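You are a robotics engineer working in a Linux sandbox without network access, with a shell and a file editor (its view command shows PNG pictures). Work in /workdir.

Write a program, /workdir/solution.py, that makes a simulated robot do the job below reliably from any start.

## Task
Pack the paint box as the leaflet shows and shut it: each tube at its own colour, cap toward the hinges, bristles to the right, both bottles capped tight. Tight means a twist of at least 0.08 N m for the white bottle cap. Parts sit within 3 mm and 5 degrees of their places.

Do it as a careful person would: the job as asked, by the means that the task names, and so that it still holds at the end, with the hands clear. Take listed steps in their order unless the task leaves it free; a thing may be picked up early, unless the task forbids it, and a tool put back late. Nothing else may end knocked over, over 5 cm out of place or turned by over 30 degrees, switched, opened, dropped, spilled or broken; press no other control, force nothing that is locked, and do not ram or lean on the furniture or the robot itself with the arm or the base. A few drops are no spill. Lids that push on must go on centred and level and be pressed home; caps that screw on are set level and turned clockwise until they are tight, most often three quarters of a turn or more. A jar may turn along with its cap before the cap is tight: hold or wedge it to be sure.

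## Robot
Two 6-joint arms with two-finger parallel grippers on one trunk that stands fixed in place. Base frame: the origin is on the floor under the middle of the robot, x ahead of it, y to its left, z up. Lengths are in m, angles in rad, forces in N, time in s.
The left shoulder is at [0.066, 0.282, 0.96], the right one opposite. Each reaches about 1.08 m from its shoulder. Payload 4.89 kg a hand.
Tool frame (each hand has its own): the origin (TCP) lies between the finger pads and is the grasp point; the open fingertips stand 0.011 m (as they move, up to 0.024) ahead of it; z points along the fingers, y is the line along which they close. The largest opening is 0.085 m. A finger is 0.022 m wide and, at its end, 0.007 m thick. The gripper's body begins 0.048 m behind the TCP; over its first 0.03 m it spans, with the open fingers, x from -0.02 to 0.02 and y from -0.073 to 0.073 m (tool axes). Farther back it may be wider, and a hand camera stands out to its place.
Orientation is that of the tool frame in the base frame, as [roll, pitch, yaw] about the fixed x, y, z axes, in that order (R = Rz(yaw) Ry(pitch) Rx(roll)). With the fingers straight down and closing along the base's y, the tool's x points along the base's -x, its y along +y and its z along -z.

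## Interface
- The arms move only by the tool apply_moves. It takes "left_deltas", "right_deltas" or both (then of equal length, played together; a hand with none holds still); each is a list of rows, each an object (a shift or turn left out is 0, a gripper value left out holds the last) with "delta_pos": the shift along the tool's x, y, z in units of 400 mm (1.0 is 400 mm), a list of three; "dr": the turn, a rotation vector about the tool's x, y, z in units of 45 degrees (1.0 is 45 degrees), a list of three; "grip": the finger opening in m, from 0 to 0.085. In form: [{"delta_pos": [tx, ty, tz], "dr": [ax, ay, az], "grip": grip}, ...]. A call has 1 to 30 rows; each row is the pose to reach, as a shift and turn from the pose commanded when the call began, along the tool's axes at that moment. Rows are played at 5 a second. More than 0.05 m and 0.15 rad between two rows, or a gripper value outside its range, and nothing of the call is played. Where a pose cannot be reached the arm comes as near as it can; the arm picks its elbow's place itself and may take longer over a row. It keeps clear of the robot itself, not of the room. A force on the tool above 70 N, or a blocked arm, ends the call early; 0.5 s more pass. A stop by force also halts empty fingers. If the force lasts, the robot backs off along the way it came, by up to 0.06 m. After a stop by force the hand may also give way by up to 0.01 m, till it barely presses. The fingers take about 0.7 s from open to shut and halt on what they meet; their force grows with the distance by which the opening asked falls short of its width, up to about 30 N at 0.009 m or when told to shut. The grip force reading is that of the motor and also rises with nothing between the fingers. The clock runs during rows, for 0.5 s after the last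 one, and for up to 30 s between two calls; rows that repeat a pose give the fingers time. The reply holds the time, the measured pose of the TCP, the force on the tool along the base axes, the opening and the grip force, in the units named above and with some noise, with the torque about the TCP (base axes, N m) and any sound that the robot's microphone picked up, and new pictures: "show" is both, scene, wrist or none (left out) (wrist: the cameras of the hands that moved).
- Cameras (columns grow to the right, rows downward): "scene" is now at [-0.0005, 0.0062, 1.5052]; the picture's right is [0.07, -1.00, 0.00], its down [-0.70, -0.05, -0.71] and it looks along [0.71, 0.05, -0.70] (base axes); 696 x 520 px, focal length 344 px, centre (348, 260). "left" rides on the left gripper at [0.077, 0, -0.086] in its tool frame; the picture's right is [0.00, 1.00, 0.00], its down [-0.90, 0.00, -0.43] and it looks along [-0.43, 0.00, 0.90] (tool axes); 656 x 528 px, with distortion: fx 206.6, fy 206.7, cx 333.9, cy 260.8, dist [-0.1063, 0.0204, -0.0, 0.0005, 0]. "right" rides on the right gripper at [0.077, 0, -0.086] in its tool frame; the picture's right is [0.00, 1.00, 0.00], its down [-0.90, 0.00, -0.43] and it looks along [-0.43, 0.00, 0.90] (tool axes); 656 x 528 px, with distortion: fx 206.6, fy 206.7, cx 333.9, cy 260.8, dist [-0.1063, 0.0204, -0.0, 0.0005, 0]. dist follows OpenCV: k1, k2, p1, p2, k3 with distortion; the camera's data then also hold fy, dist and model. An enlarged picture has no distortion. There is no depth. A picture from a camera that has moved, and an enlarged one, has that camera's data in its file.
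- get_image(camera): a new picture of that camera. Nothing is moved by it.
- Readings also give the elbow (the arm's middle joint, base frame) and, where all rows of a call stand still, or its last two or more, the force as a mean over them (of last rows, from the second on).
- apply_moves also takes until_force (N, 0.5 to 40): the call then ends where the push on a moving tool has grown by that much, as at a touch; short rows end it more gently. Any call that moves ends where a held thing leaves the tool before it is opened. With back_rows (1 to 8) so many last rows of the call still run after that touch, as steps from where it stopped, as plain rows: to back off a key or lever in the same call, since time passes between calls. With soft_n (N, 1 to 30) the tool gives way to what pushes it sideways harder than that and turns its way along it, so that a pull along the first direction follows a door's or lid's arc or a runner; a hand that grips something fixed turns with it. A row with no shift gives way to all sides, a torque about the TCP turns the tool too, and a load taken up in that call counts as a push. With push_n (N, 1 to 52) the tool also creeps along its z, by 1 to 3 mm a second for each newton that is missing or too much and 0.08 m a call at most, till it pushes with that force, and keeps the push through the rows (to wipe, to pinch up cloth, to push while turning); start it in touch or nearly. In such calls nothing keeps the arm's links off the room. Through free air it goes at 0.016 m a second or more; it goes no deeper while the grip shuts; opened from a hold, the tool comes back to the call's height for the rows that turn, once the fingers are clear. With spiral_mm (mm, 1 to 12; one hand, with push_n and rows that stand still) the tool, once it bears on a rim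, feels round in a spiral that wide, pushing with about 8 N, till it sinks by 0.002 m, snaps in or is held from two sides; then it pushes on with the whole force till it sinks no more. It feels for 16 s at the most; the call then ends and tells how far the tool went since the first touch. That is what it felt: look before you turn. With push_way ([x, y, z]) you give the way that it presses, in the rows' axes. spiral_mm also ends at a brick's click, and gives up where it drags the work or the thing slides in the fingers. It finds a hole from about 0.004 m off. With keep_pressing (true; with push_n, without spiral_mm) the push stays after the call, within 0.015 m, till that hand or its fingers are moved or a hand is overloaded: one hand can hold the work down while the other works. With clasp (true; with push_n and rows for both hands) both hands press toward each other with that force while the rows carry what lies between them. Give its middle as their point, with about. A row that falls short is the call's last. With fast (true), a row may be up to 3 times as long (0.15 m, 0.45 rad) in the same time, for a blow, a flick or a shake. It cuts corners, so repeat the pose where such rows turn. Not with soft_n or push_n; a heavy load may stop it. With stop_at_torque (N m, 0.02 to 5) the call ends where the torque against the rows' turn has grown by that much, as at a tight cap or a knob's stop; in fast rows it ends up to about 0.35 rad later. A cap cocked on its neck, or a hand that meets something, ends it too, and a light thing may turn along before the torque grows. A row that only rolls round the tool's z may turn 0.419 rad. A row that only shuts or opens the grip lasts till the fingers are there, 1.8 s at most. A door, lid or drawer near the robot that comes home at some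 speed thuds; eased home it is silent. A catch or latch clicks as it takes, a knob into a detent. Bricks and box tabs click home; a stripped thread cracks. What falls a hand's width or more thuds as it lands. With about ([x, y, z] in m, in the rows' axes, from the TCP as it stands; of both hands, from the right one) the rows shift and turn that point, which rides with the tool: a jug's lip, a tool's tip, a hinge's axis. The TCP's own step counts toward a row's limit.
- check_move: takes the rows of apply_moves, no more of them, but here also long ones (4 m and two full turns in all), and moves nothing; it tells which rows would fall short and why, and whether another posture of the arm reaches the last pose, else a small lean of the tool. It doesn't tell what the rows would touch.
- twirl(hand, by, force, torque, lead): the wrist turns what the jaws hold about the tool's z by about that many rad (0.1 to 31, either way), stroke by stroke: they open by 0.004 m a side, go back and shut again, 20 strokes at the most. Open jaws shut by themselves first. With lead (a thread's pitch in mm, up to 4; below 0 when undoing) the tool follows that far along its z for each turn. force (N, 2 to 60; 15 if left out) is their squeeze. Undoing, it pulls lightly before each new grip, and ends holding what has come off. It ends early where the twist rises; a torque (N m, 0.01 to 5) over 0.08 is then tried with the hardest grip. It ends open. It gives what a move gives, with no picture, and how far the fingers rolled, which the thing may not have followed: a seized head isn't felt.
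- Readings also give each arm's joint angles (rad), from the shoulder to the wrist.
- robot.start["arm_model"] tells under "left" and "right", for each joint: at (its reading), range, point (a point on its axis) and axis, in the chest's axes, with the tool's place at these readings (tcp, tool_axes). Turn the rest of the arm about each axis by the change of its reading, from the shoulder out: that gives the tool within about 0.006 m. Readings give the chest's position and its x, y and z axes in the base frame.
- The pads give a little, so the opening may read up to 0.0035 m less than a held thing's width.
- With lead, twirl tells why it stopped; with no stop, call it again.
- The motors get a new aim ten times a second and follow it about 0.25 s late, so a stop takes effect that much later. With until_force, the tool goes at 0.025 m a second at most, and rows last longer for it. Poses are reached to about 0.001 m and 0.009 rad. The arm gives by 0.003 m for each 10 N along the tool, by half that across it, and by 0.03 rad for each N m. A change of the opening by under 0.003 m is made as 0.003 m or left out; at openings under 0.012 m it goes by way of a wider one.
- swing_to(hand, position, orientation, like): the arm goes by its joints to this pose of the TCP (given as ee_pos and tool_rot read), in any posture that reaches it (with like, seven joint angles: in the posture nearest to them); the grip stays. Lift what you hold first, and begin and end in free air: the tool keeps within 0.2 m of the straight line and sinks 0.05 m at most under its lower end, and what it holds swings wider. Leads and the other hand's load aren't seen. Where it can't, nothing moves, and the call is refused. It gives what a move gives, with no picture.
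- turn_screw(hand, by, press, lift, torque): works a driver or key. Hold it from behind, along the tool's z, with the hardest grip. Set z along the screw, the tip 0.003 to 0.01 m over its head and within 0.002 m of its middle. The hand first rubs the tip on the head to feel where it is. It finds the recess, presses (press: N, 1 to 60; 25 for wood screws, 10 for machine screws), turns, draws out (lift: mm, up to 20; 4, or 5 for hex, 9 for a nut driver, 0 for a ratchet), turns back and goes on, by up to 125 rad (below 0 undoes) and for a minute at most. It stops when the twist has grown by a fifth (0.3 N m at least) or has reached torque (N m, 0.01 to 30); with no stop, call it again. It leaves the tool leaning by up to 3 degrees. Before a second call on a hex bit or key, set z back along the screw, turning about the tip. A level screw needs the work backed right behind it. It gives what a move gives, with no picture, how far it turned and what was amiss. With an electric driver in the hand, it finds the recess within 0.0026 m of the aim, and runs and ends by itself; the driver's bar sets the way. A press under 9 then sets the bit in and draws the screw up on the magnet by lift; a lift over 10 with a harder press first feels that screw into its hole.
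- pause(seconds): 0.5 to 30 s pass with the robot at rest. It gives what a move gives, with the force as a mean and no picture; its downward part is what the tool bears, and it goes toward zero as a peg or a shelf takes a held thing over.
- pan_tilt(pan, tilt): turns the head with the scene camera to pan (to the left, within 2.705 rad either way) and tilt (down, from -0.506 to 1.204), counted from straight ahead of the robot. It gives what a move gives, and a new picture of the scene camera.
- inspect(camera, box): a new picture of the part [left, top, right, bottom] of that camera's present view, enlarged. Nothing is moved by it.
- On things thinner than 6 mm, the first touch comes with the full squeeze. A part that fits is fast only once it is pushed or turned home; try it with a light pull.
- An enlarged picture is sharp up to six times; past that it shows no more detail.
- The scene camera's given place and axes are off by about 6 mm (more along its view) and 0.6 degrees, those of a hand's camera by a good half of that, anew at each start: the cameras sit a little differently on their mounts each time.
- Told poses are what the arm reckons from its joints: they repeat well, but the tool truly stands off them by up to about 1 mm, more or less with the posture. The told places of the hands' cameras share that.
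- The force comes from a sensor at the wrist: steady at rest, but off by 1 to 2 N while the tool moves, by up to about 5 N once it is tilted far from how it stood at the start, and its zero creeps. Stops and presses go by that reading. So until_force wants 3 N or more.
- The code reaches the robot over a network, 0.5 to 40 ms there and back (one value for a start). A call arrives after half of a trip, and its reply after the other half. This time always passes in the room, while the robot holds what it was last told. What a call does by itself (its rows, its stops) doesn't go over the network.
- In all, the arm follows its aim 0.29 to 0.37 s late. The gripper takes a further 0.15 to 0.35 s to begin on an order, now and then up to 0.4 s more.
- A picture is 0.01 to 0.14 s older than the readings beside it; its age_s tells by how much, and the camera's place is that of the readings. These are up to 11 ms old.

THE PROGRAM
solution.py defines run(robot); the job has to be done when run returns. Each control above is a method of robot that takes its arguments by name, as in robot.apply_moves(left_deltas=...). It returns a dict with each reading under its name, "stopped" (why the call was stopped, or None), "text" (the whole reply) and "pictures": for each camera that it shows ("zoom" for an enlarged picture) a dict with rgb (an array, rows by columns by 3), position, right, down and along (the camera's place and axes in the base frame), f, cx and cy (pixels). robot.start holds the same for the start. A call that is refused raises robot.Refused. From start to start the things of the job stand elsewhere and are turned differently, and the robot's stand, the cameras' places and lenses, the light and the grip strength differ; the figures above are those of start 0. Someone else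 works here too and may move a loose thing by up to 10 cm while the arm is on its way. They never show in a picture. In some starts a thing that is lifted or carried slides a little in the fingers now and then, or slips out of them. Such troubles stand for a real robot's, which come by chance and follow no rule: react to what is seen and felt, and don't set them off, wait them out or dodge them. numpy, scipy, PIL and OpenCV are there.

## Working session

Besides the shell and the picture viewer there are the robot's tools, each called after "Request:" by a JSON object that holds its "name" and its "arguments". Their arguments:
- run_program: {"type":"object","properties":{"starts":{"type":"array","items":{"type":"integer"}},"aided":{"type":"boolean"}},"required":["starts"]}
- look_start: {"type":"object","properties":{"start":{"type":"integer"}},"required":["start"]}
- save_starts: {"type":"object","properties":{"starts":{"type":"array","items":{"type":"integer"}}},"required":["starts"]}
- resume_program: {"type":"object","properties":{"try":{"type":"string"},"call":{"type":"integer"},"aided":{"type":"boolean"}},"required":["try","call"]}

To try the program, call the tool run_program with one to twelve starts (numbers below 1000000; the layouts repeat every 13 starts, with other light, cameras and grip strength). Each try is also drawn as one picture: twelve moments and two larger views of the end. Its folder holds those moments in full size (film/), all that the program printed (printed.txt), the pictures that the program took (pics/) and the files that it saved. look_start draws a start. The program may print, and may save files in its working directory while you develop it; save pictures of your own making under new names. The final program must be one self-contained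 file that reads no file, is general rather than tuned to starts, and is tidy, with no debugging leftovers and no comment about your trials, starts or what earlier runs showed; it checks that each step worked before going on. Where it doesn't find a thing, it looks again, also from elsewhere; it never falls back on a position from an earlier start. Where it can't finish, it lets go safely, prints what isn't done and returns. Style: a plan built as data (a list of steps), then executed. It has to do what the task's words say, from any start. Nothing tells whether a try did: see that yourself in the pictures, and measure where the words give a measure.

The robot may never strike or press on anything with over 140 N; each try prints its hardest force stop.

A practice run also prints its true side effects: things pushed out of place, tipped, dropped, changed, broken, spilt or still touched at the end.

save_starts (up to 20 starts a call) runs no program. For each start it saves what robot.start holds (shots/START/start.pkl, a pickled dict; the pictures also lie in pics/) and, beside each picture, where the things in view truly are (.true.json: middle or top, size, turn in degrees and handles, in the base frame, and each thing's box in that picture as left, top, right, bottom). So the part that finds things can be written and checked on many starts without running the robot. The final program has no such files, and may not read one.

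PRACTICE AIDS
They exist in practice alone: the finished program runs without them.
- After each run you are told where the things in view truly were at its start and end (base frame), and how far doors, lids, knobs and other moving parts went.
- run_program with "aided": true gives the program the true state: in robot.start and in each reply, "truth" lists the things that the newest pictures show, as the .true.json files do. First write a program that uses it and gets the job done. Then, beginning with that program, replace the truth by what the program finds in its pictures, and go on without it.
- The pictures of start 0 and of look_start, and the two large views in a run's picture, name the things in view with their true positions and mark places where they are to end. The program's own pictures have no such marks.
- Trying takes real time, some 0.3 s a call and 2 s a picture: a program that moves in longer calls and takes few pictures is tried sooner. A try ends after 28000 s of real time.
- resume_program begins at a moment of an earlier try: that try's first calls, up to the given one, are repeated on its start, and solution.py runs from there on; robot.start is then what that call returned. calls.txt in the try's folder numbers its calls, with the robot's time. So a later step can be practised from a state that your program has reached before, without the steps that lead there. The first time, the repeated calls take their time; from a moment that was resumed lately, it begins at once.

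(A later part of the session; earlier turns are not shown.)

```bash
cd /workdir && cat src/60_plan.py src/70_skills.py
```

```text
# ---------------------------------------------------------------------------------- choosing grips and ways

HOVER = 0.045
REGRASP = 6.0
LOST_MOTION = 1.5 * MM
PARKING = {'left': tool_pose((0.50, 0.30, 1.06), -35 * DEG, (-14 * DEG, -20 * DEG)),
           'right': tool_pose((0.48, -0.38, 1.06), 50 * DEG, (19 * DEG, -16 * DEG))}


class Station:
    """A pose at which a part is taken up, put down, or passed from hand to hand in the air."""

    def __init__(self, T, cost=0.0, final=False, airborne=False, most_lean=62 * DEG):
        self.pose, self.cost, self.final, self.airborne, self.most_lean = T, cost, final, airborne, most_lean


class Hold:
    """An arm that has a part by a grip at a station, with the opening at which its fingers come and go."""

    def __init__(self, arm, grip, station, tool, opening, cost):
        self.arm, self.grip, self.station, self.tool, self.opening, self.cost = arm, grip, station, tool, opening, cost
        self.part_pose = tool @ inv(grip.pose)

    def backed(self, distance=HOVER):
        """The tool drawn back from the part, as nearly upward as its fingers allow."""
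        y = self.tool[:3, 1]
        away = -self.tool[:3, 2] if self.station.airborne else unit(UP - y * y[2])
        return shift(*away * distance) @ self.tool


def links_line(arm, tool):
    joints = arm.linkage.solve(tool)[2]
    return np.vstack([np.linspace(a, b, count) for a, b, count in zip(joints, joints[1:], (14, 5, 2, 5, 2))])


def links_room(arm, tool, things, other_tool):
    """The room round the forearm and wrist, to the bench, the box and the other arm."""
    line = links_line(arm, tool)
    apart = np.linalg.norm(line[:, None] - links_line(arm.other, other_tool), axis=2).min()
    return min([apart - 0.07] + [shape.clearance(apply(inv(T), line), 0.08) for shape, T in things[:3]]) - 0.05


def hand_room(tool, opening, things, limit=0.02):
    return room(hand_shape(round(opening / MM * 2) / 2), tool, things, limit)


class Route:
    """The search for the cheapest chain of holds that brings a part to one of its goals."""

    def __init__(self, scene, arms, part, goals=()):
        self.scene, self.arms, self.part, self.goals = scene, arms, part, list(goals)
        self.things, self.grips = scene.things(part), list(part.kind.grips)
        self.holder = next((arm for arm in arms if arm.held is part), None)
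        if self.holder:
            self.grips.append(Grip(inv(self.holder.in_hand), self.holder.held_width, 0.0))
        self.rough, self.hold = functools.lru_cache(None)(self.rough), functools.lru_cache(None)(self.hold)

    def rough(self, station):
        """All tool poses for a station, by twin and grip, and what they cost each arm by reach and lean alone."""
        tools = station.pose @ np.array(self.part.kind.twins)[:, None] @ np.array([grip.pose for grip in self.grips])
        lean = np.arccos(np.clip(-tools[..., 2, 2], -1, 1))
        cost = (lean / (40 * DEG)) ** 2 + 0.3 * (1 + tools[..., 0, 0]) + [grip.cost for grip in self.grips]
        spare = np.array([np.min([arm.spare(T) for T in (tools, shift(z=HOVER) @ tools)], axis=0)
                          for arm in self.arms])
        cost = cost + np.maximum(0, 1.2 - spare / 0.04) ** 2
        return tools, np.where((spare > 0.008) & (lean < station.most_lean), cost, np.inf)

    def hold(self, station, arm, grip, taking):
        """The best hold at a station that keeps clear of everything, or None."""
        tools, costs = self.rough(station)
        width = self.grips[grip].width
        for twin in np.argsort(costs[arm, :, grip])[:np.isfinite(costs[arm, :, grip]).sum()]:
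            tool = tools[twin, grip]
            if links_room(self.arms[arm], tool, self.things, PARKING[self.arms[arm].other.name]) < 0.004:
                continue
            for play, cost in ((12, 0.0), (7, 0.4), (4, 1.0), (2.8, 2.0)) if taking else ((6, 0.0), (2.8, 0.2)):
                opening = min(width + play * MM, OPEN)
                left = hand_room(tool, opening, self.things, 3 * MM)
                cost += costs[arm, twin, grip] + max(0, 1 - left / (2.5 * MM)) + 2 * self.part.failures(tool)
                hold = Hold(self.arms[arm], self.grips[grip], station, tool, opening, cost)
                if left > 0.3 * MM and hand_room(hold.backed(), opening, self.things, 3 * MM) > 1 * MM:
                    return hold
        return None

    def free_spots(self, avoid=()):
        """Level places with room round them, for each way that the part can lie and face."""
        kind, bench = self.part.kind, self.scene.bench
        spots = [(x, y, 0 if abs(y) < 0.16 else TABLE_TOP - MAT_TOP) for x in np.arange(-0.36, 0.4, 0.06)
                 for y in (-0.215, -0.125, -0.06, 0.02)]
        others = self.things[1:] + [(FIXTURES, bench)] + list(avoid)
        middle = (self.part.pose[:3, 3] + self.goals[0].pose[:3, 3]) / 2 if self.goals else self.part.pose[:3, 3]
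        wish = np.r_[0.68, middle[1]]
        spots.sort(key=lambda spot: np.linalg.norm(apply(bench, spot)[:2] - wish) + 0.03 * (spot[2] < 0))
        for resting, fold in kind.lies:
            rolls, size = 4.0 * (kind.round and fold == 1), np.ptp(apply(resting, kind.shape.corners), axis=0)
            if size[:2].min() < 0.4 * size[2]:
                continue
            for yaw in np.arange(0, 360 / fold, 45) if fold else [0]:
                poses = (bench @ shift(*spot) @ turn('z', yaw * DEG) @ resting for spot in spots)
                free = (T for T in poses if self.level_under(T) and room(kind.shape, T, others, 0.024) > 0.022)
                yield from (Station(T, REGRASP + rolls + 0.1 * rank) for rank, T in enumerate(itertools.islice(free, 0, 5, 2)))

    def level_under(self, T):
        """Whether the part lies wholly on the mat or wholly on the table."""
        corners, scene = apply(T, self.part.shape.corners), self.scene
        if corners[:, 2].min() > MAT_TOP - 4 * MM:
            return scene.within(scene.bench, corners, (0.42, 0.152)).all()
        return scene.within(scene.bench, corners, (0.58, 0.25)).all() and not scene.within(scene.bench, corners, (0.432, 0.162)).any()

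    def roomier_shifts(self):
        """Level shifts that would give the part more room, the best first."""
        part, scene = self.part, self.scene
        others = self.things[1:] + [(FIXTURES, scene.bench), (BACKDROP, scene.bench)]
        if part.corners()[:, 2].min() < MAT_TOP - 4 * MM:
            others.append((MAT.shape, scene.bench))
        now, steps = room(part.shape, part.pose, others), []
        for step in np.vstack([ring(2, 0, length, sides=12) for length in (0.02, 0.03, 0.06, 0.09)]) @ scene.box[:3, :3].T:
            rooms = [room(part.shape, shift(*step * share) @ part.pose, others, 0.03) for share in (0.1, 0.3, 0.6, 1)]
            if min(rooms) > min(now - 0.5 * MM, 2 * MM) and self.level_under(shift(*step) @ part.pose):
                steps.append((rooms[-1] - 0.15 * np.linalg.norm(step) - 0.4 * max(0.0, part.pose[0, 3] + step[0] - 0.9), step))
        return [step for _, step in sorted(steps, key=lambda pair: -pair[0])[:6]]

    def fingertip_poses(self, step):
        """Poses at which shut fingertips get a purchase on the part, to draw it by a shift.

        A brush would roll away except at its flat ferrule, and a tube goes toward its tail only if hooked by its shoulder.
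        """
        part, way = self.part, unit(step)
        hooked = part.kind is TUBE and way @ part.pose[:3, 1] < -0.5
        spot = np.r_[apply(part.pose, (0.045 * (part.kind is BRUSH), 0.029 * hooked, 0))[:2], part.corners()[:, 2].max()]
        leans = [lean for size in (20, 40, 55) for lean in ring(2, 0, size * DEG, sides=8) if not hooked or abs(unit(lean) @ way) < 0.4]
        for lean in [np.zeros(3)] * (not hooked) + leans:
            for ahead, yaw in itertools.product((-2,) if lean.any() else (-3, 0, 3, 5.5, 8), range(0, 360, 45)):
                tool = tool_pose((0, 0, 0), heading(self.scene.box) + yaw * DEG, lean[:2])
                corners = apply(tool, hand_shape(0).corners)
                yield shift(*spot + way * ahead * MM - corners[corners[:, 2] < corners[:, 2].min() + 0.5 * MM].mean(0)) @ tool

    def drag(self):
        """A way to draw the part onto a goal that it lies just beside, or else to more room: an arm, its pose and the shift."""
        part = self.part
        steps = [(goal.pose - part.pose)[:3, 3] * (1, 1, 0) for goal in self.goals[:1] if gap(goal.pose, part.pose)[0] < 0.012]
        for step in [step + unit(step) * LOST_MOTION for step in steps] or (self.roomier_shifts() if part.searches else []):
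            for tool, arm in itertools.product(self.fingertip_poses(step), self.arms):
                if part.failures(tool) < 2 and all(
                        arm.spare(T) > 0.012 and links_room(arm, T, self.things, PARKING[arm.other.name]) > 0.004
                        and hand_room(T, 0, self.things, 3 * MM) > 1 * MM for T in (tool, shift(*step) @ tool, shift(z=HOVER) @ tool)):
                    return arm, tool, step
        return None

    def passing_places(self):
        between = self.scene.bench @ shift(0, -0.19, 0.21)
        for (resting, _), yaw, tilt in itertools.product(self.part.kind.lies, range(0, 360, 90), (-45, 45)):
            T = between @ turn('y', tilt * DEG) @ turn('z', yaw * DEG) @ pose(axes=resting[:3, :3])
            yield Station(T, 1.5 * REGRASP, airborne=True)

    def apart(self, giving, taking):
        """Whether two hands can have the part at once."""
        return (giving.arm is not taking.arm and links_room(giving.arm, giving.tool, [], taking.tool) > 0.01
                and all(hand_room(giving.tool, giving.opening, [(hand_shape(round(taking.opening / MM)), T)]) > 0.01
                        for T in (taking.tool, taking.backed())))

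    def search(self, stations):
        """A* over holds. Clearances are worked out only for the links that come to the front of the queue."""
        to_goal = np.min([self.rough(goal)[1].min(1) + goal.cost for goal in self.goals], axis=0)
        rest = np.minimum(to_goal, REGRASP + 1)
        queue, order, done = [], itertools.count(), set()

        def offer(spent, guess, chain, link):
            heapq.heappush(queue, (spent + guess, next(order), spent, chain, link))

        def take(spent, chain, station):
            costs = self.rough(station)[1].min(1)[:, :len(self.part.kind.grips)]
            for arm, grip in np.argwhere(np.isfinite(costs)).tolist():
                offer(spent, costs[arm, grip] + rest[arm, grip], chain, (station, arm, grip, True))

        def bring(spent, chain, arm, grip):
            for station in stations:
                cost = self.rough(station)[1][arm, :, grip].min() + station.cost
                if np.isfinite(cost):
                    offer(spent, cost + (not station.final), chain, (station, arm, grip, False))

        if self.holder:
            bring(0.0, [], self.arms.index(self.holder), len(self.grips) - 1)
        else:
            take(0.0, [], Station(self.part.pose))
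        while queue and self.hold.cache_info().misses < 2500:
            _, _, spent, chain, link = heapq.heappop(queue)
            station, arm, grip, taking = link
            key = (arm, grip) if taking else (station, arm, grip) if station.airborne else station
            hold = None if key in done else self.hold(*link)
            if hold is None:
                continue
            if not chain or chain[-1] is not hold:
                if taking and station.airborne and not self.apart(chain[-1], hold):
                    continue
                spent += hold.cost + station.cost * (not taking)
                offer(spent, rest[arm, grip] if taking else not station.final, chain + [hold], link)
            elif station.final:
                return chain
            else:
                done.add(key)
                bring(spent, chain, arm, grip) if taking else take(spent, chain, station)
        return None

    def to_free_spot(self):
        self.goals = [Station(shift(z=drop) @ spot.pose, spot.cost + 500 * drop, final=True)
                      for spot in self.free_spots() for drop in (0, 4 * MM, 12 * MM)]
        return self.search(self.goals) if self.goals else None

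    def holds(self):
        """The chain of holds, straight to a goal if that can be done, else by way of other stations."""
        return self.goals and (self.search(self.goals) or self.search([*self.goals, *self.free_spots(), *self.passing_places()]))


def clear_way(arm, goal, things, opening):
    """Poses that lead the hand and its load round everything to a goal."""
    def left(T):
        load = room(arm.held.shape, T @ arm.in_hand, things) if arm.held else 1.0
        return min(load, hand_room(T, opening, things), links_room(arm, T, things, arm.other.aim) + 0.008)

    def stood_off(T, height, back):
        toward = unit(arm.linkage.base[:2] - T[:2, 3])
        return shift(*toward * back, max(0.0, height - T[2, 3])) @ T

    start = arm.aim
    wanted = min(0.012, left(start) - 1 * MM, left(goal) - 1 * MM)
    top = max(start[2, 3], goal[2, 3])
    ways = [[]] + [[stood_off(start, height, a), stood_off(goal, height, b)] for height in (top, 0.87, 0.93, 1.0, 1.07)
                   if height >= top for a, b in itertools.product((0.0, 0.08, 0.2), repeat=2)]
    ways.sort(key=lambda way: np.linalg.norm(np.diff([T[:3, 3] for T in (start, *way, goal)], axis=0), axis=1).sum())
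    for way in ways:
        poses = arm.path(*way, goal, step=0.02, swing=0.15)
        if arm.spare(np.array(poses)).min() > min(0.004, arm.spare(start) - 1 * MM) and all(left(T) > wanted for T in poses):
            return [*way, goal]
    raise Trouble(f'no clear way for the {arm.name} arm')


# ---------------------------------------------------------------------------------- looking

# Rounds of places from which the left and the right hand look over the table: x, y, z and lean in degrees.
LOOKOUTS = [(((0.82, 0.33, 1.06, 10), (0.78, 0.10, 1.06, 10)), ((0.78, -0.12, 1.06, 10), (0.82, -0.38, 1.06, 10))),
            (((0.62, 0.33, 1.03, 0), (0.58, 0.08, 1.03, 0)), ((0.58, -0.10, 1.03, 0), (0.62, -0.38, 1.03, 0))),
            (((0.93, 0.38, 1.06, 15), (0.90, 0.12, 1.08, 15)), ((0.90, -0.14, 1.08, 15), (0.93, -0.42, 1.06, 15)))]


class Watcher:
    """The robot at the bench: it moves its hands about and keeps track of where things are."""

    def __init__(self, robot):
        self.rig, self.scene = Rig(robot), Scene()

    def way(self, arm, goal, opening=None):
        if self.scene.bench is None:
            return [shift(z=max(0.0, goal[2, 3] - arm.aim[2, 3])) @ arm.aim, goal]
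        return clear_way(arm, goal, self.scene.things(arm.held) + [arm.other.hand()], max(arm.width, opening or 0))

    def go(self, arm, goal, opening=None):
        arm.move(*self.way(arm, goal, opening), grip=opening)
        if arm.held:
            arm.held.pose = arm.pose @ arm.in_hand

    def park(self, arm):
        if max(gap(arm.aim, PARKING[arm.name])) > 0.02:
            self.go(arm, PARKING[arm.name], None if arm.held else arm.width)
        if not arm.held and arm.width < OPEN - 5 * MM:
            arm.jaws(OPEN)

    def travel(self, arm, goal, opening=None):
        """Bring a hand to a pose by a clear way, after getting the other one out of the way if it is empty."""
        if not arm.other.held:
            self.park(arm.other)
        self.go(arm, goal, opening)

    def reachable(self, arm, poses, opening):
        """Those of the poses at which a hand has room, with the other one parked."""
        things = self.scene.things() if self.scene.bench is not None else []
        return [T for T in poses if arm.spare(T) > 0.006 and hand_room(T, opening, things) > 0.008
                and links_room(arm, T, things, PARKING[arm.other.name]) > 0.006]

    def overview(self, arm, lookouts):
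        """Pictures of this arm's half of the table."""
        views = []
        places = [tool_pose((x, y, z), lean=(0, -lean * DEG)) for x, y, z, lean in lookouts[self.rig.arms.index(arm)]]
        for T in self.reachable(arm, places, OPEN):
            self.travel(arm, T, OPEN)
            x, y = T[:2, 3]
            views.append(arm.look(np.array([(x - 0.22, y - 0.25, MAT_TOP), (x - 0.22, y + 0.25, MAT_TOP), (x + 0.32, y, MAT_TOP)])))
        return views

    def survey(self):
        """Find the bench, the box and the parts, and how each camera shows grey and sits on its hand."""
        scene, sights = self.scene, []
        for arm in self.rig.arms:
            views = self.overview(arm, LOOKOUTS[0])
            arm.grey = grey_of(views)
            for view in views:
                view.grey = arm.grey
            pads = arm.look(apply(arm.pose, pad_shape(round(arm.width / MM, 1)).corners), 0.006)
            pads.screens = []
            sights.append((arm, views, pads))
        everything = [view for _, views, _ in sights for view in views]
        scene.find_box(everything)
        for arm, views, pads in sights:
            arm.mount = calibrate(views, pads, scene.box)
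        scene.find_bench(everything)
        if not scene.refit_box(everything):
            raise Trouble('the box is not clearly seen')
        scene.refit_lid(everything)
        if abs(heading(inv(scene.bench) @ scene.box)) > 90 * DEG:
            everything += [view for arm in self.rig.arms[::-1] for view in self.overview(arm, LOOKOUTS[1])]
        scene.find_parts(everything)

    def look_round(self, lookouts=LOOKOUTS[0]):
        """Look over the whole table again for the box and for the parts that are missing."""
        for arm in self.rig.arms:
            if arm.held:
                self.park(arm)
        views = [view for arm in self.rig.arms if not arm.held for view in self.overview(arm, lookouts)]
        if not self.scene.refit_box(views):
            self.scene.find_box(views)
        self.scene.find_parts(views)

    def look_about(self, place):
        """Pictures of a piece of the table from up to three sides."""
        arm = max(self.rig.arms, key=lambda arm: arm.spare(tool_pose((*place[:2], 0.9))))
        foot, views = np.r_[np.clip(place[0], 0.6, 1.05), place[1], MAT_TOP], []
        for yaw in (-55, 0, 55):
            poses = [pose(foot) @ turn('z', yaw * DEG) @ tool_pose((-back, 0, height), lean=(0, -back * 2))
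                     for height in (0.15, 0.2, 0.29) for back in (0, 0.05, 0.12)]
            for T in self.reachable(arm, poses, OPEN)[:1]:
                self.travel(arm, T, OPEN)
                views.append(arm.look(foot + ring(2, 0, 0.15, sides=8)))
        return views

    def look_for(self, part):
        """Seek a part close round where it was last, and then all over the table, each time from elsewhere."""
        if part.last_seen is not None and part.searches % 3 == 0:
            views = self.look_about(part.last_seen[:3, 3])
            if views:
                self.scene.refit_box(views)
                self.scene.find_near(views, part, part.last_seen[:3, 3])
        if part.pose is None:
            self.scene.mirages += [(part.kind, part.last_seen)] * (part.last_seen is not None)
            self.look_round(LOOKOUTS[part.searches % 3])
        part.searches += 1

    def sight(self, arm, part, hover, opening):
        """Look at a part from beside a hover pose and from that pose; it is lost unless it is about where it was."""
        views = []
        aside = [shift(z=up) @ hover @ shift(y=side) for up, far in ((0.02, 0.06), (0.05, 0.06), (0.06, 0.02), (0, 0.03))
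                 for side in sorted((far, -far), key=lambda side: gap(arm.aim, hover @ shift(y=side))[0])]
        for T in self.reachable(arm, aside, opening)[:1] + [hover]:
            self.travel(arm, T, opening)
            views.append(arm.look(part.corners(), 0.012))
        if self.scene.in_box(part.pose):
            self.scene.refit_box(views)
        mark, T = self.scene.settled(views, part, part.pose)
        if mark < SEEN:
            part.lose()
            raise Trouble(f'the {part.name} is not where it was')
        part.pose, part.searches = T, 0

    def side_view(self, arm, target):
        """The other hand's picture of a load over its target, with that camera's place set right by the box."""
        scene = self.scene
        view = arm.other.look(np.vstack([arm.held.corners(), apply(scene.box, BOX.shape.corners)]))
        seen = fit([view.among(scene.case()[1:] + scene.loose())], BOX.shape, scene.box, FLAT, 5 * MM)
        view.camera = shift(*(target - seen @ inv(scene.box) @ target)[:3, 3]) @ view.camera
        return view

    def check_load(self, arm, views):
        """Find from pictures how a part now sits in the fingers."""
        part, pads = arm.held, arm.pose @ shift(z=tip_ahead(arm.width) - 4 * MM)
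        views = self.scene.clear_views(views, part)

        def best_of(T, spans, doubt):
            T = likeliest(views, part.shape, T, pads, spans)
            T = likeliest(views, part.shape, T, pads, np.divide(spans, 6))
            T = fit(views, part.shape, T, doubt, 1.5 * MM, pads[:3, :3])
            return support(views, part.shape, T), T

        kept = best_of(part.pose, [2 * MM, 0, 0, 0, 0, 0], GRIPPED)
        others = [best_of(part.pose, [9 * MM, 0, 9 * MM, 0, 18 * DEG, 0], SLID)]
        if max(kept[0], others[0][0]) < 1.25 * SEEN:
            others.append(best_of(part.pose, [20 * MM, 0, 14 * MM, 0, 60 * DEG, 0], SLID))
        if part.kind is BAR:
            others += [best_of(kept[1] @ shift(x * MM), [4 * MM, 0, 0, 0, 0, 0], GRIPPED) for x in (-24, -16, -8, 8, 16, 24)]
        slid = max(others, key=lambda pair: pair[0])
        mark, T = kept if kept[0] > 0.88 * slid[0] else slid
        if mark < SEEN:
            raise Trouble(f'the {part.name} is not seen in the fingers')
        part.pose, arm.in_hand = T, inv(arm.pose) @ T
```

```bash
cd /workdir && cat src/72_handling.py src/80_plan.py
```

```text
# ---------------------------------------------------------------------------------- taking and putting

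# By how many mm the fingers close under a tube's width, and the force in N that then tells that they have it.
TUBE_SQUEEZES = ((0.7, 1.6), (0.95, 1.3), (1.2, 1.0), (1.5, 1.0), (1.8, 1.0), (2.2, 1.0))
WIGGLE = [(x * size * MM, y * size * MM) for size in (1.4, 2.8) for x, y in ((0, 1), (0, -1), (1, 0), (-1, 0))]


class Seat:
    """A part's place in the box (in mm), how deep it is let in there, the offsets at which it may be let go,
    and how far off it may seem to sit."""

    def __init__(self, place, depth, resting=LEVEL, releases=((0, 0, 0.3),), off=2.4, askew=4 * DEG):
        self.pose, self.depth = shift(*np.array(place) * MM) @ resting, depth * MM
        self.releases, self.off, self.askew = np.array(releases) * MM, np.array(off) * MM, askew

    def stations(self, box):
        return [Station(box @ shift(*offset) @ self.pose, np.abs(offset) @ (1000, 1000, 400), final=True)
                for offset in self.releases]

    def takes(self, box, kind, T):
        """Whether a thing at this pose sits in the seat."""
        seated = box @ self.pose
        if kind.round:
            askew = np.arccos(np.clip(seated[:3, 2] @ T[:3, 2], -1, 1))
        else:
            trust = np.where(np.arange(3) == kind.axis, 0.5, 1.0)
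            askew = min(np.linalg.norm(six_of(inv(seated @ twin) @ T)[3:] * trust) for twin in kind.twins)
        x, y, z = (inv(seated) @ T)[:3, 3] / self.off
        return np.linalg.norm([x, y, max(z, -z / 2)]) < 1 and askew < self.askew


class Handler(Watcher):
    """The robot at the bench, as it moves parts."""

    def close_on(self, part, hold):
        """Close the fingers on a part; tells whether they have it. A tube gets no more squeeze than can just be felt."""
        arm = hold.arm
        if part.kind is not TUBE:
            arm.jaws(hold.grip.width - 9 * MM)
            return -3 * MM < arm.width - hold.grip.width < 2.5 * MM
        points = apply(inv(hold.tool) @ part.pose, part.shape.points)
        width = np.ptp(points[(np.abs(points[:, 0]) < PAD[0][0] * MM) & (points[:, 2] < tip_ahead(hold.grip.width)), 1])
        for squeeze, enough in TUBE_SQUEEZES:
            arm.jaws(width - squeeze * MM)
            if arm.squeeze() > enough:
                return True
            arm.jaws(hold.opening)
        return False

    def grasp(self, part, hold):
        """Feel down round a part and take hold of it."""
        arm = hold.arm
        arm.steer(hold.backed(0.028), 0.7 * MM)
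        if arm.feel(hold.tool, 5) > 2 * MM:
            arm.move(hold.backed())
            raise Trouble(f'the fingers met something on their way to the {part.name}')
        if not self.close_on(part, hold):
            self.release(hold)
            raise Trouble(f'the fingers did not close on the {part.name}')
        arm.held, arm.held_width, arm.mishaps = part, arm.width, 0
        arm.in_hand = hold.grip.centred(inv(arm.pose) @ part.pose)
        if part.kind is BAR:
            # The bar rolls till two sides lie on the pads, and the opening tells which two those are.
            roll = turn('x', np.arctan2(arm.in_hand[1, 2], arm.in_hand[1, 1]))
            arm.in_hand = arm.in_hand @ roll @ (LEVEL if arm.width < 13 * MM else ROLLED)

    def release(self, hold):
        arm = hold.arm
        arm.jaws(hold.opening)
        arm.held, hold.tool = None, arm.aim
        arm.move(hold.backed())

    def take(self, part, hold):
        """Close a hand on a part, unless a close look shows that it needs another grip; tells whether it did."""
        thought = part.pose
        self.sight(hold.arm, part, hold.backed(), hold.opening)
        seen = min((part.pose @ twin for twin in part.kind.twins), key=lambda T: gap(T, thought)[1])
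        off, askew = gap(thought, seen)
        part.pose, hold.tool = seen, seen @ inv(thought) @ hold.tool
        if off > 8 * MM or askew > 8 * DEG or hand_room(hold.tool, hold.opening, self.scene.things(part)) < -0.3 * MM:
            return False
        self.grasp(part, hold)
        return True

    def hand_over(self, part, giving, taking):
        self.travel(giving.arm, giving.tool)
        if self.take(part, taking):
            self.release(giving)
            self.park(giving.arm)
        giving.arm.in_hand = inv(giving.arm.pose) @ part.pose

    def set_down(self, part, hold):
        arm = hold.arm
        self.travel(arm, shift(z=HOVER) @ hold.tool)
        arm.feel(shift(z=-2 * MM) @ hold.tool, step=0.002)
        part.pose = self.scene.squared(part.kind, hold.part_pose)
        self.release(hold)

    def line_up(self, part, hold, height):
        """Look at the load and the box, and bring the load over its place; tells whether it sat as was thought."""
        arm, scene = hold.arm, self.scene
        seated, part.pose = inv(scene.box) @ hold.part_pose, arm.pose @ arm.in_hand
        view = arm.look(np.vstack([part.corners(), part.corners(hold.part_pose)]), 0.012)
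        if not scene.refit_box([view]):
            self.look_round()
            return False
        hold.part_pose, part.pose = scene.box @ seated, arm.pose @ arm.in_hand
        self.check_load(arm, [view, self.side_view(arm, hold.part_pose)])
        tool = hold.part_pose @ inv(arm.in_hand)
        off, askew = gap(tool, hold.tool)
        if off > 3 * MM or askew > 3 * DEG:
            return False
        hold.tool = tool
        arm.steer(shift(z=height) @ tool, 0.25 * MM if arm.aim[2, 3] < tool[2, 3] + height + 3 * MM else 1)
        return True

    def work_in(self, hold):
        """Press a load lightly on the rim that has stopped it, and shift it about; tells whether it sank in."""
        arm = hold.arm
        for offset in WIGGLE:
            aside, height = self.scene.box[:3, :2] @ offset, arm.pose[2, 3]
            arm.press(shift(*aside) @ hold.tool, 5)
            if arm.pose[2, 3] < height - 1.2 * MM:
                tool = shift(*aside * 0.5) @ hold.tool
                arm.move(shift(z=max(0.0, arm.pose[2, 3] - tool[2, 3])) @ tool)
                if arm.pose[2, 3] < tool[2, 3] + 1 * MM or arm.feel(tool, 6, 0.0015) < 2 * MM:
                    return True
        return False

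    def insert(self, part, hold, seat):
        """Let a part into its place, let go of it and see how it sits."""
        arm, scene, entry = hold.arm, self.scene, seat.depth + 3 * MM
        self.travel(arm, shift(z=HOVER) @ hold.tool)
        if not (self.line_up(part, hold, entry) and self.line_up(part, hold, entry)):
            return
        if arm.feel(hold.tool, step=0.0015) > 2 * MM and not self.work_in(hold):
            arm.move(shift(z=HOVER) @ hold.tool)
            raise Trouble(f'the {part.name} did not go in')
        self.release(hold)
        part.pose = scene.box @ seat.pose
        view = arm.look(part.corners(), 0.015)
        scene.refit_box([view])
        views = scene.clear_views([view], part)
        part.pose = scene.nearby(views, part, part.pose, RESTING)
        if scene.grade(views, part, part.pose) < SEEN or not seat.takes(scene.box, part.kind, part.pose):
            self.sight(arm, part, hold.backed(), hold.opening)

    def drag(self, part, arm, tool, step):
        """Set the shut fingertips lightly on a part and draw it along."""
        thought = part.pose
        self.sight(arm, part, shift(z=HOVER) @ tool, 0)
        if gap(thought, part.pose)[0] < 5 * MM:
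            part.tried.append(tool)
            arm.move(shift(z=0.012) @ tool)
            arm.feel(shift(z=-0.015) @ tool, 3, 0.002)
            arm.press(shift(*step) @ tool, 3)
            arm.move(shift(z=HOVER) @ arm.aim)
            part.pose = shift(*step) @ part.pose
            self.sight(arm, part, arm.aim, 0)

    def advance(self, part, goals, seat=None):
        """Make the next move that brings a part nearer to one of its goals."""
        if self.holder(part) and self.holder(part).mishaps > 1:
            return self.give_up(part)
        route = Route(self.scene, self.rig.arms, part, goals)
        holds = route.holds()
        if not holds:
            drag = not self.holder(part) and route.drag()
            if drag:
                return self.drag(part, *drag)
            self.give_up(part)
            raise Trouble(f'there is no way to move the {part.name}')
        hold = holds[0]
        part.tried.append(hold.tool)
        if hold.arm.held is not part:
            if self.take(part, hold):
                hold.arm.move(shift(z=HOVER) @ hold.arm.aim)
        elif hold.station.airborne:
            self.hand_over(part, *holds[:2])
        elif hold.station.final and seat:
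            self.insert(part, hold, seat)
        else:
            self.set_down(part, hold)
        part.tried.pop()

    def give_up(self, part):
        """Put a part down wherever there is room, if a hand has it, and forget where it is."""
        for arm in self.rig.arms:
            if arm.held is part:
                route = Route(self.scene, [arm], part)
                holds = route.to_free_spot()
                if holds:
                    self.set_down(part, holds[0])
        if not self.holder(part):
            part.lose()

    def holder(self, part):
        return next((arm for arm in self.rig.arms if arm.held is part), None)

    def recover(self, trouble):
        """After a mishap, find out what the hands still hold, and lift those that are close to things."""
        print(trouble)
        self.rig.call('pause', seconds=1)
        for arm in self.rig.arms:
            arm.mishaps += 1
            if arm.held and (arm.width < arm.held_width - 2.2 * MM or arm.squeeze() < 0.7):
                part, arm.held = arm.held, None
                if not self.holder(part):
                    part.pose = arm.pose @ arm.in_hand
                    part.lose()
            if self.scene.bench is not None and hand_room(arm.pose, arm.width, self.scene.things(arm.held)) < 0.008:
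                arm.play(arm.path(shift(z=HOVER) @ arm.aim))

    def persist(self, done, attempt, tries, failure):
        """Make attempts until something is done, recovering from each mishap."""
        for _ in range(tries):
            if done():
                return
            try:
                attempt()
            except Trouble as trouble:
                self.recover(trouble)
        if not done():
            raise Trouble(failure)

    def is_seated(self, part, seat):
        return part.pose is not None and not self.holder(part) and seat.takes(self.scene.box, part.kind, part.pose)

    def pack(self, part, seat):
        def attempt():
            if part.pose is None:
                self.look_for(part)
            else:
                self.advance(part, seat.stations(self.scene.box), seat)

        self.persist(lambda: self.is_seated(part, seat), attempt, 24, f'the {part.name} is not in its place')


# ---------------------------------------------------------------------------------- the job

def plan(scene):
    """The leaflet's steps, each as its words, the skill that does it and that skill's arguments."""
    tube_releases = [(x, 0, z) for x in (0, -1, 1) for z in (3, 3.8, 5)]
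    return [
        ('find the box and the parts', Packer.find_everything),
        ('turn the box to face the robot', Packer.face_box),
        *[(f'lay the {tube.name} in its slot', Packer.pack, tube, Seat((x, 46.3, 12.3), 6, RESTING_TUBE, tube_releases))
          for tube, x in zip(scene.tubes.values(), SLOTS)],
        ('lay the keeper bar over the tubes', Packer.pack, scene.bar, Seat((0, BAR_NOTCH, 29.3), 15.7)),
        ('slide the divider in', Packer.pack, scene.divider, Seat((DIVIDER_GROOVE, SOCKET_ROW, 21), 32, off=(2.4, 6, 2.4))),
        ('stand the dipper in its socket', Packer.pack, scene.dipper, Seat((SOCKETS[0], SOCKET_ROW, 21), 12)),
        *[('stand a bottle in its socket', Packer.pack, bottle, Seat((x, SOCKET_ROW, 31), 12))
          for bottle, x in zip(scene.bottles, SOCKETS[1:])],
        *[('screw a cap on tight', Packer.screw_on, cap, x) for cap, x in zip(scene.caps, SOCKETS[1:])],
        *[('lay a brush in the racks', Packer.pack, brush, Seat((-74, y, 30.3), 8, releases=[(0, 0, z) for z in (0.5, 3, 5, 7, 8)]))
          for brush, y in zip(scene.brushes, NOTCHES)],
        ('shut the lid', Packer.shut_lid),
    ]


def run(robot):
    packer = Packer(robot)
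    steps = plan(packer.scene)
    try:
        while steps:
            _, skill, *arguments = steps[0]
            skill(packer, *arguments)
            steps.pop(0)
    except Trouble as trouble:
        print(f'Stopped, as {trouble}. Not done:', '; '.join(words for words, *_ in steps))
    try:
        packer.stand_back()
    except Trouble as trouble:
        print(f'Could not stand back, as {trouble}.')
```

```bash
cd /workdir && cat src/75_closing.py src/50_arm.py; cat dev/surv.py
```

```text
# ---------------------------------------------------------------------------------- the box, the caps and the lid

BOX_GRIP = tool_pose((0.130, SOCKET_ROW * MM, 0.0105), 90 * DEG)
BOX_PIVOT, BOX_HOME, BOX_BACKS = -0.03, 0.015, (0.072, 0.06, 0.05)
CAP_GRIP = tool_pose((0, 0, tip_ahead(0.025) - 4.5 * MM), 90 * DEG)
CAP_LOOSE, CAP_TIGHT, CAP_TORQUE = 57, 52, 0.14


def lag_of_box(arm, block_width, way):
    """How the box lags behind the hand that turns it one way, told by how far it has prised the fingers apart."""
    angles, pivot = np.arange(25) * DEG, shift(*BOX_GRIP[:3, 3])
    twist = np.interp(arm.width, (block_width + 0.022 * np.sin(angles)) / np.cos(angles), angles)
    return pivot @ turn('z', -way * twist) @ inv(pivot)


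class Packer(Handler):
    """The robot at the bench, with all that the job asks of it."""

    def find_everything(self):
        self.persist(lambda: any(part.pose is not None for part in self.scene.parts), self.survey, 3, 'the things are not in sight')

    def carrier(self, boxes):
        """An arm and its grip that can slide the box through these poses, or None."""
        scene, boxes = self.scene, np.array([self.scene.box, *boxes])
        for lean, arm, way in itertools.product(sorted(range(-12, 13, 2), key=abs), self.rig.arms, (0, np.pi)):
            grip = BOX_GRIP @ turn('y', lean * DEG) @ shift(z=-tip_ahead(0.06)) @ turn('z', way)
            spare, rolls, _ = arm.linkage.solve(boxes @ grip)
            if spare.min() > 0.008 and np.abs(np.diff(rolls)).max() < 1 and all(
                    links_room(arm, box @ grip, [(BENCH, scene.bench)] + scene.case(box), PARKING[arm.other.name]) > 0 for box in boxes):
                return arm, grip
        return None

    def slide_box(self, boxes):
        """Take the box by the block of its sockets and slide it through these poses."""
        scene = self.scene
        if not self.carrier(boxes):
            raise Trouble('there is no way to slide the box')
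        arm, grip = self.carrier(boxes)
        self.travel(arm, shift(z=HOVER) @ scene.box @ grip, 0.068)
        if not scene.refit_box([arm.look(apply(scene.box, [(0.06, -0.1, 0.04), (0.16, 0.05, 0.04), (0.16, -0.1, 0)]))]):
            return self.look_round()
        arm.steer(shift(z=0.035) @ scene.box @ grip, 0.7 * MM)
        if arm.feel(scene.box @ grip) > 2 * MM:
            raise Trouble('the fingers met something on their way to the box')
        arm.jaws(0.0)
        scene.move_box(levelled(scene.box, MAT_TOP))
        block_width, way = arm.width, np.sign(heading(inv(boxes[0]) @ boxes[:2][-1]))
        for box in boxes + boxes[-1:]:
            stopped = arm.play(arm.path(box @ inv(scene.box) @ arm.aim, step=0.008, swing=0.06))
            scene.move_box(levelled(arm.pose @ inv(grip) @ lag_of_box(arm, block_width, way), MAT_TOP))
            if stopped or gap(arm.aim, scene.box @ grip)[1] > 28 * DEG:
                break
        arm.play(arm.path(scene.box @ grip, swing=0.06))
        arm.jaws(0.068)
        arm.move(shift(z=HOVER) @ arm.aim)
        if not scene.refit_box(self.look_about(scene.box[:3, 3])):
            self.look_round()

    def box_at(self, y, angle=0.0):
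        """The box's pose on the middle line of the mat, turned by an angle from how it stands."""
        return pose(apply(self.scene.bench, (0, y, 0))) @ turn('z', heading(self.scene.box) + angle)

    def turn_box(self):
        """Clear one thing out of the box's way, or if nothing is in it, slide the box up to a quarter of the way round."""
        scene, ways = self.scene, []
        for part in scene.parts:
            if part.pose is None and part.searches < 3:
                return self.look_for(part)
        angle = heading(inv(scene.box) @ scene.bench)
        for sweep in (angle, angle - np.sign(angle) * 2 * np.pi):
            boxes = [self.box_at(np.interp(abs(sweep - part), (15 * DEG, 50 * DEG), (BOX_HOME, BOX_PIVOT)), part)
                     for part in np.linspace(0, sweep, 2 + int(abs(sweep) / (6 * DEG)))]
            stage = boxes[:len(boxes) // 2 + 1] if abs(sweep) > 120 * DEG else boxes
            if abs(sweep) < 215 * DEG and self.carrier(stage):
                swept = [thing for box in boxes for thing in scene.case(box)]
                blockers = [part for part in scene.parts if self.holder(part) or part.pose is not None
                            and not scene.in_box(part.pose) and room(part.shape, part.pose, swept) < 5 * MM]
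                ways.append((sorted(blockers, key=lambda part: not self.holder(part)), swept, stage))
        if not ways:
            raise Trouble('there is no way to turn the box')
        blockers, swept, stage = min(ways, key=lambda way: len(way[0]))
        if not blockers:
            return self.slide_box(stage)
        spots = Route(scene, self.rig.arms, blockers[0]).free_spots(swept)
        goals = [Station(spot.pose, spot.cost, final=True) for spot in spots]
        backs = [self.box_at(y) for y in BOX_BACKS if y > (inv(scene.bench) @ scene.box)[1, 3] + 0.012 and self.carrier([self.box_at(y)])]
        if backs and not Route(scene, self.rig.arms, blockers[0], goals).holds():
            self.slide_box(backs[:1])
        else:
            self.advance(blockers[0], goals)

    def face_box(self):
        def facing():
            return abs(heading(inv(self.scene.bench) @ self.scene.box)) < 25 * DEG

        self.persist(facing, self.turn_box, 24, 'the box does not face the robot')

    def tighten(self, cap, seat):
        """Turn a cap that sits on its bottle until the twist is there; tells whether it went down and is tight."""
        scene = self.scene
        arm = max(self.rig.arms, key=lambda arm: arm.spare(scene.box @ seat.pose @ CAP_GRIP))
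        self.travel(arm, shift(z=HOVER) @ scene.box @ seat.pose @ CAP_GRIP, 0.035)
        scene.refit_box([arm.look(cap.corners(), 0.03)])
        tool = levelled(scene.box @ seat.pose, cap.pose[2, 3]) @ CAP_GRIP
        arm.steer(shift(z=0.014) @ tool)
        if arm.feel(tool, step=0.003) > 2 * MM:
            raise Trouble('the fingers met something on their way to the cap')
        reply = arm.twirl(by=14, torque=CAP_TORQUE, lead=2.5)
        cap.pose = levelled(cap.pose, min(cap.pose[2, 3], arm.pose[2, 3] - CAP_GRIP[2, 3]))
        arm.jaws(0.035)
        arm.move(shift(z=HOVER) @ arm.aim)
        self.sight(arm, cap, shift(z=HOVER) @ tool, 0.035)
        return 'rose to the torque' in reply['text']

    def screw_on(self, cap, x):
        loose, tight = Seat((x, SOCKET_ROW, CAP_LOOSE), 6, askew=10 * DEG), Seat((x, SOCKET_ROW, CAP_TIGHT), 0)
        halfway, twists = Seat((x, SOCKET_ROW, (CAP_LOOSE + CAP_TIGHT) / 2), 0, askew=10 * DEG), [False]

        def attempt():
            if not any(self.is_seated(cap, seat) for seat in (halfway, tight)):
                self.pack(cap, loose)
            twists.append(self.tighten(cap, loose))

        self.persist(lambda: twists[-1] and self.is_seated(cap, tight), attempt, 4, 'the cap is not tight')

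    def at_tab(self, angle):
        """The tool's pose when its fingertips pinch the sides of the lid's tab, with the lid so far open."""
        box = self.scene.box
        pivot = apply(box @ hinged(angle), (0, -0.2165, 0.01425))
        return tool_pose(pivot, heading(box) + np.pi / 2, box[:2, 0] * 45 * DEG) @ shift(z=4 * MM - tip_ahead(0.04))

    def look_at_lid(self, arm):
        self.travel(arm, self.at_tab(self.scene.lid) @ shift(z=-0.06), 0.06)
        front = [(-0.08, -0.22, 0.03), (0.08, -0.22, -0.03), (0, -0.1, 0)]
        angles = (self.scene.lid, 0) if self.scene.lid < 80 * DEG else (self.scene.lid,)
        self.scene.refit_lid([arm.look(np.vstack([apply(self.scene.box @ hinged(angle), front) for angle in angles]))])

    def lower_lid(self):
        """Lead the lid down by its tab."""
        scene = self.scene
        arc = np.array([self.at_tab(angle) for angle in np.linspace(scene.lid, 0, 10)])
        arm = max(self.rig.arms, key=lambda arm: arm.spare(arc).min())
        self.look_at_lid(arm)
        arm.steer(self.at_tab(scene.lid) @ shift(z=-0.02), 0.7 * MM)
        arm.feel(self.at_tab(scene.lid), 5)
        arm.jaws(0.034)
        if arm.width > 0.037:
            steps = np.r_[np.arange(scene.lid, 6 * DEG, -2.5 * DEG), np.arange(min(scene.lid, 6 * DEG), 0, -0.5 * DEG)]
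            if not arm.play([self.at_tab(angle) for angle in steps[steps > 2 * DEG]]):
                arm.play([self.at_tab(angle) for angle in steps[steps <= 2 * DEG]] + [self.at_tab(0)], until_force=6)
            scene.lid = min(steps, key=lambda angle: gap(self.at_tab(angle), arm.pose)[0], default=0.0)
        arm.jaws(0.06)
        arm.move(arm.aim @ shift(z=-0.06))
        self.look_at_lid(arm)

    def shut_lid(self):
        self.persist(lambda: self.scene.lid < 1.2 * DEG, self.lower_lid, 3, 'the lid is not shut')

    def stand_back(self):
        """Put down what the hands hold and take them clear of the bench."""
        for arm in self.rig.arms:
            self.persist(lambda: not arm.held, lambda: self.give_up(arm.held), 3, f'the {arm.name} hand is not empty')
        for arm in self.rig.arms:
            self.persist(lambda: gap(arm.aim, PARKING[arm.name])[0] < 0.02, lambda: self.park(arm), 3, f'the {arm.name} hand is not clear')


# ---------------------------------------------------------------------------------- moving an arm

class Trouble(Exception):
    """A step did not go as it should."""


class Rig:
    """The robot with its newest readings."""

    def __init__(self, robot):
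        self.robot, self.state, self.lenses = robot, dict(robot.start), robot.start['pictures']
        self.arms = self.left, self.right = Arm(self, 'left'), Arm(self, 'right')
        self.left.other, self.right.other = self.right, self.left

    def call(self, control, **arguments):
        try:
            reply = getattr(self.robot, control)(**arguments)
        except self.robot.Refused as refusal:
            raise Trouble(f'{control} was refused: {refusal}') from refusal
        self.state.update(reply)
        return reply


class Arm:
    def __init__(self, rig, name):
        self.rig, self.name = rig, name
        self.linkage = Linkage(rig.state['arm_model'][name], np.array(rig.state['chest position']))
        self.aim, self.mount = self.pose, MOUNT
        self.other = self.grey = self.held = self.in_hand = self.held_width = None
        self.mishaps = 0

    def read(self, what):
        return np.array(self.rig.state[f'{self.name}_{what}'])

    @property
    def pose(self):
        return pose(self.read('ee_pos'), Rotation.from_euler('xyz', self.read('tool_rot')).as_matrix())

    @property
    def width(self):
        return float(self.read('gripper_width'))

    def squeeze(self):
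        """The grip's force, as the mean of two readings."""
        first = self.read('gripper_force')
        self.rig.call('pause', seconds=0.5)
        return (first + self.read('gripper_force')) / 2

    def hand(self):
        return hand_shape(round(self.width / MM)), self.pose

    def spare(self, T):
        return self.linkage.solve(T)[0]

    def between(self, A, B, step=0.045, swing=0.135):
        """Poses from A to B, round the way that the wrist's range allows."""
        (yaw_a, lean_a), (yaw_b, lean_b) = yaw_and_lean(A), yaw_and_lean(B)
        change = (yaw_b - yaw_a + np.pi) % (2 * np.pi) - np.pi
        rolls = self.linkage.solve(np.array([A, B]))[1]
        change += 2 * np.pi * np.round((rolls[0] - rolls[1] - change) / (2 * np.pi))
        angle = np.hypot(change, np.linalg.norm(lean_b - lean_a)) * (1 + 0.3 * np.linalg.norm([lean_a, lean_b], axis=1).max())
        count = int(np.ceil(max(gap(A, B)[0] / step, angle / swing, 1)))
        return [tool_pose(A[:3, 3] + (B[:3, 3] - A[:3, 3]) * part, yaw_a + change * part, lean_a + (lean_b - lean_a) * part)
                for part in np.arange(1, count + 1) / count]

    def path(self, *poses, **limits):
        return [T for A, B in zip((self.aim,) + poses, poses) for T in self.between(A, B, **limits) + [B]]

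    def rows(self, poses, grip=None):
        rows = []
        for T in poses:
            six = six_of(inv(self.aim) @ T)
            rows.append({'delta_pos': (six[:3] / 0.4).tolist(), 'dr': (six[3:] / (45 * DEG)).tolist()})
            if grip is not None:
                rows[-1]['grip'] = float(np.clip(grip, 0, OPEN))
        return rows

    def play(self, poses, grip=None, **options):
        """Run through poses; returns why the arm stopped early, or None."""
        poses = list(poses)
        while poses:
            count = next((i for i, T in enumerate(poses[:30]) if gap(self.aim, T)[1] > 2.9), 30)
            part, poses = poses[:count], poses[count:]
            reply = self.rig.call('apply_moves', **{self.name + '_deltas': self.rows(part, grip)}, **options)
            if reply['stopped'] or gap(part[-1], self.pose)[0] > 0.012:
                self.aim = self.pose
                return reply['stopped'] or 'fell short'
            self.aim = part[-1]
        return None

    def move(self, *poses, grip=None, **options):
        """Go through poses in free air and come to rest; back away from anything that stops the arm."""
        way = [self.aim] + self.path(*poses)
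        stopped = self.play(way[1:], grip, **options)
        if stopped:
            if 'left the tool' not in stopped:
                reached = np.argmin([np.dot(gap(T, self.pose), (1, 0.1)) for T in way])
                self.play(self.path(*way[:reached][:-3:-1]))
            raise Trouble(f'the {self.name} arm was stopped: {stopped}')

    def steer(self, T, within=0.25 * MM):
        """Go to a pose close by and correct for the joints' friction."""
        self.move(T)
        for _ in range(3):
            off, askew = gap(self.pose, T)
            if max(off, 0.1 * askew) < within:
                break
            self.move(self.aim @ inv(self.pose) @ T)
        self.aim = T

    def feel(self, T, force=4, step=0.005):
        """Go slowly to a pose, or until something is touched; tells how far short of it the tool is."""
        way = unit((T - self.aim)[:3, 3])
        self.play(self.path(T, step=step), until_force=force)
        return (T - self.pose)[:3, 3] @ way

    def press(self, T, force):
        """Shift sideways to over or under a pose, while pushing straight down."""
        level = pose((*T[:2, 3], self.aim[2, 3]), T[:3, :3])
        rows = self.rows(self.path(level, step=max(MM, gap(self.aim, level)[0] / 24)) + [level] * 2)
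        self.rig.call('apply_moves', **{self.name + '_deltas': rows}, push_n=force, push_way=(-UP @ self.aim[:3, :3]).tolist())
        self.aim = pose((*T[:2, 3], self.pose[2, 3]), T[:3, :3])

    def jaws(self, opening):
        self.play([self.aim] * 2, opening)

    def twirl(self, **settings):
        reply = self.rig.call('twirl', hand=self.name, **settings)
        self.aim = self.pose
        return reply

    def look(self, points, margin=0.01):
        """An enlarged picture that holds these points."""
        local = apply(inv(self.pose @ self.mount), points)
        flat = np.vstack([(local[:, :2] + side * margin) / np.maximum(local[:, 2:], 0.03) for side in (-1, 1)])
        flat[:, 1] = np.minimum(flat[:, 1], 0.62)
        lens, square = self.rig.lenses[self.name], np.sum(flat ** 2, axis=1, keepdims=True)
        size = np.array(lens['rgb'].shape[1::-1])
        pixels = flat * (1 + lens['dist'][0] * square + lens['dist'][1] * square ** 2) * lens['f'] + (lens['cx'], lens['cy'])
        low, high = np.clip([pixels.min(0), pixels.max(0)], 0, size)
        half = np.clip(np.max((high - low) / size), 1 / 6, 1) * size / 2
        middle = np.clip((low + high) / 2, half, size - half)
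        box = np.round(np.r_[middle - half, middle + half]).astype(int).tolist()
        picture, tool = self.rig.call('inspect', camera=self.name, box=box)['pictures']['zoom'], self.pose
        view = View(picture, tool @ self.mount, [(finger_screen(round(self.width / MM)), tool), self.other.hand()], self.grey)
        view.tool, view.opening = tool, round(self.width / MM, 1)
        return view
# offline survey of saved runs against truth
exec(open('dev/lib.py').read())
def resurvey(run):
    pk=snap(run,1); V=[]; tr=[]; ns=[1,2,4,5]
    if 'found v10' in open(f'runs/{run}/log.txt').read()[:600]: ns+=[7,8,9,10]
    for n in ns:
        v,_=loadd('runs/'+run,n); a=pk.rig.left if v.d['arm']=='left' else pk.rig.right; v.camera=v.tool@a.mount; v.screens.append((hand_shape(round(v.d['other'][1]/MM)),v.d['other'][0])); V.append(v); tr+=v.d['truth']
    return pk,V,tr
if __name__=='__main__':
  for run in sys.argv[1:]:
    pk,V,tr=resurvey(run); S=Scene(); S.find_box(V[:4]); S.find_bench(V[:4]); S.refit_box(V[:4]); S.refit_lid(V[:4]); S.find_parts(V)
    out=[]
    for p in S.parts:
        c=[np.array(a['centre']) for a in tr if a['name'].split()[-1]==p.name.split()[-1] and (p.paint=='paint' or p.paint in a['name'])]
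        if p.pose is None: out.append(p.name+' missing')
        elif c:
            e=min((p.pose[:3,3]-q for q in c),key=np.linalg.norm)*1000
            if np.linalg.norm(e)>4.5: out.append('%s %s'%(p.name,e.round()))
    print(run,'mat %.2f'%grade([v.among(S.case()) for v in V[:4]],MAT.shape,S.bench),dv(inv(pk.scene.bench)@S.bench)[[0,1,5]],out,flush=True)
```

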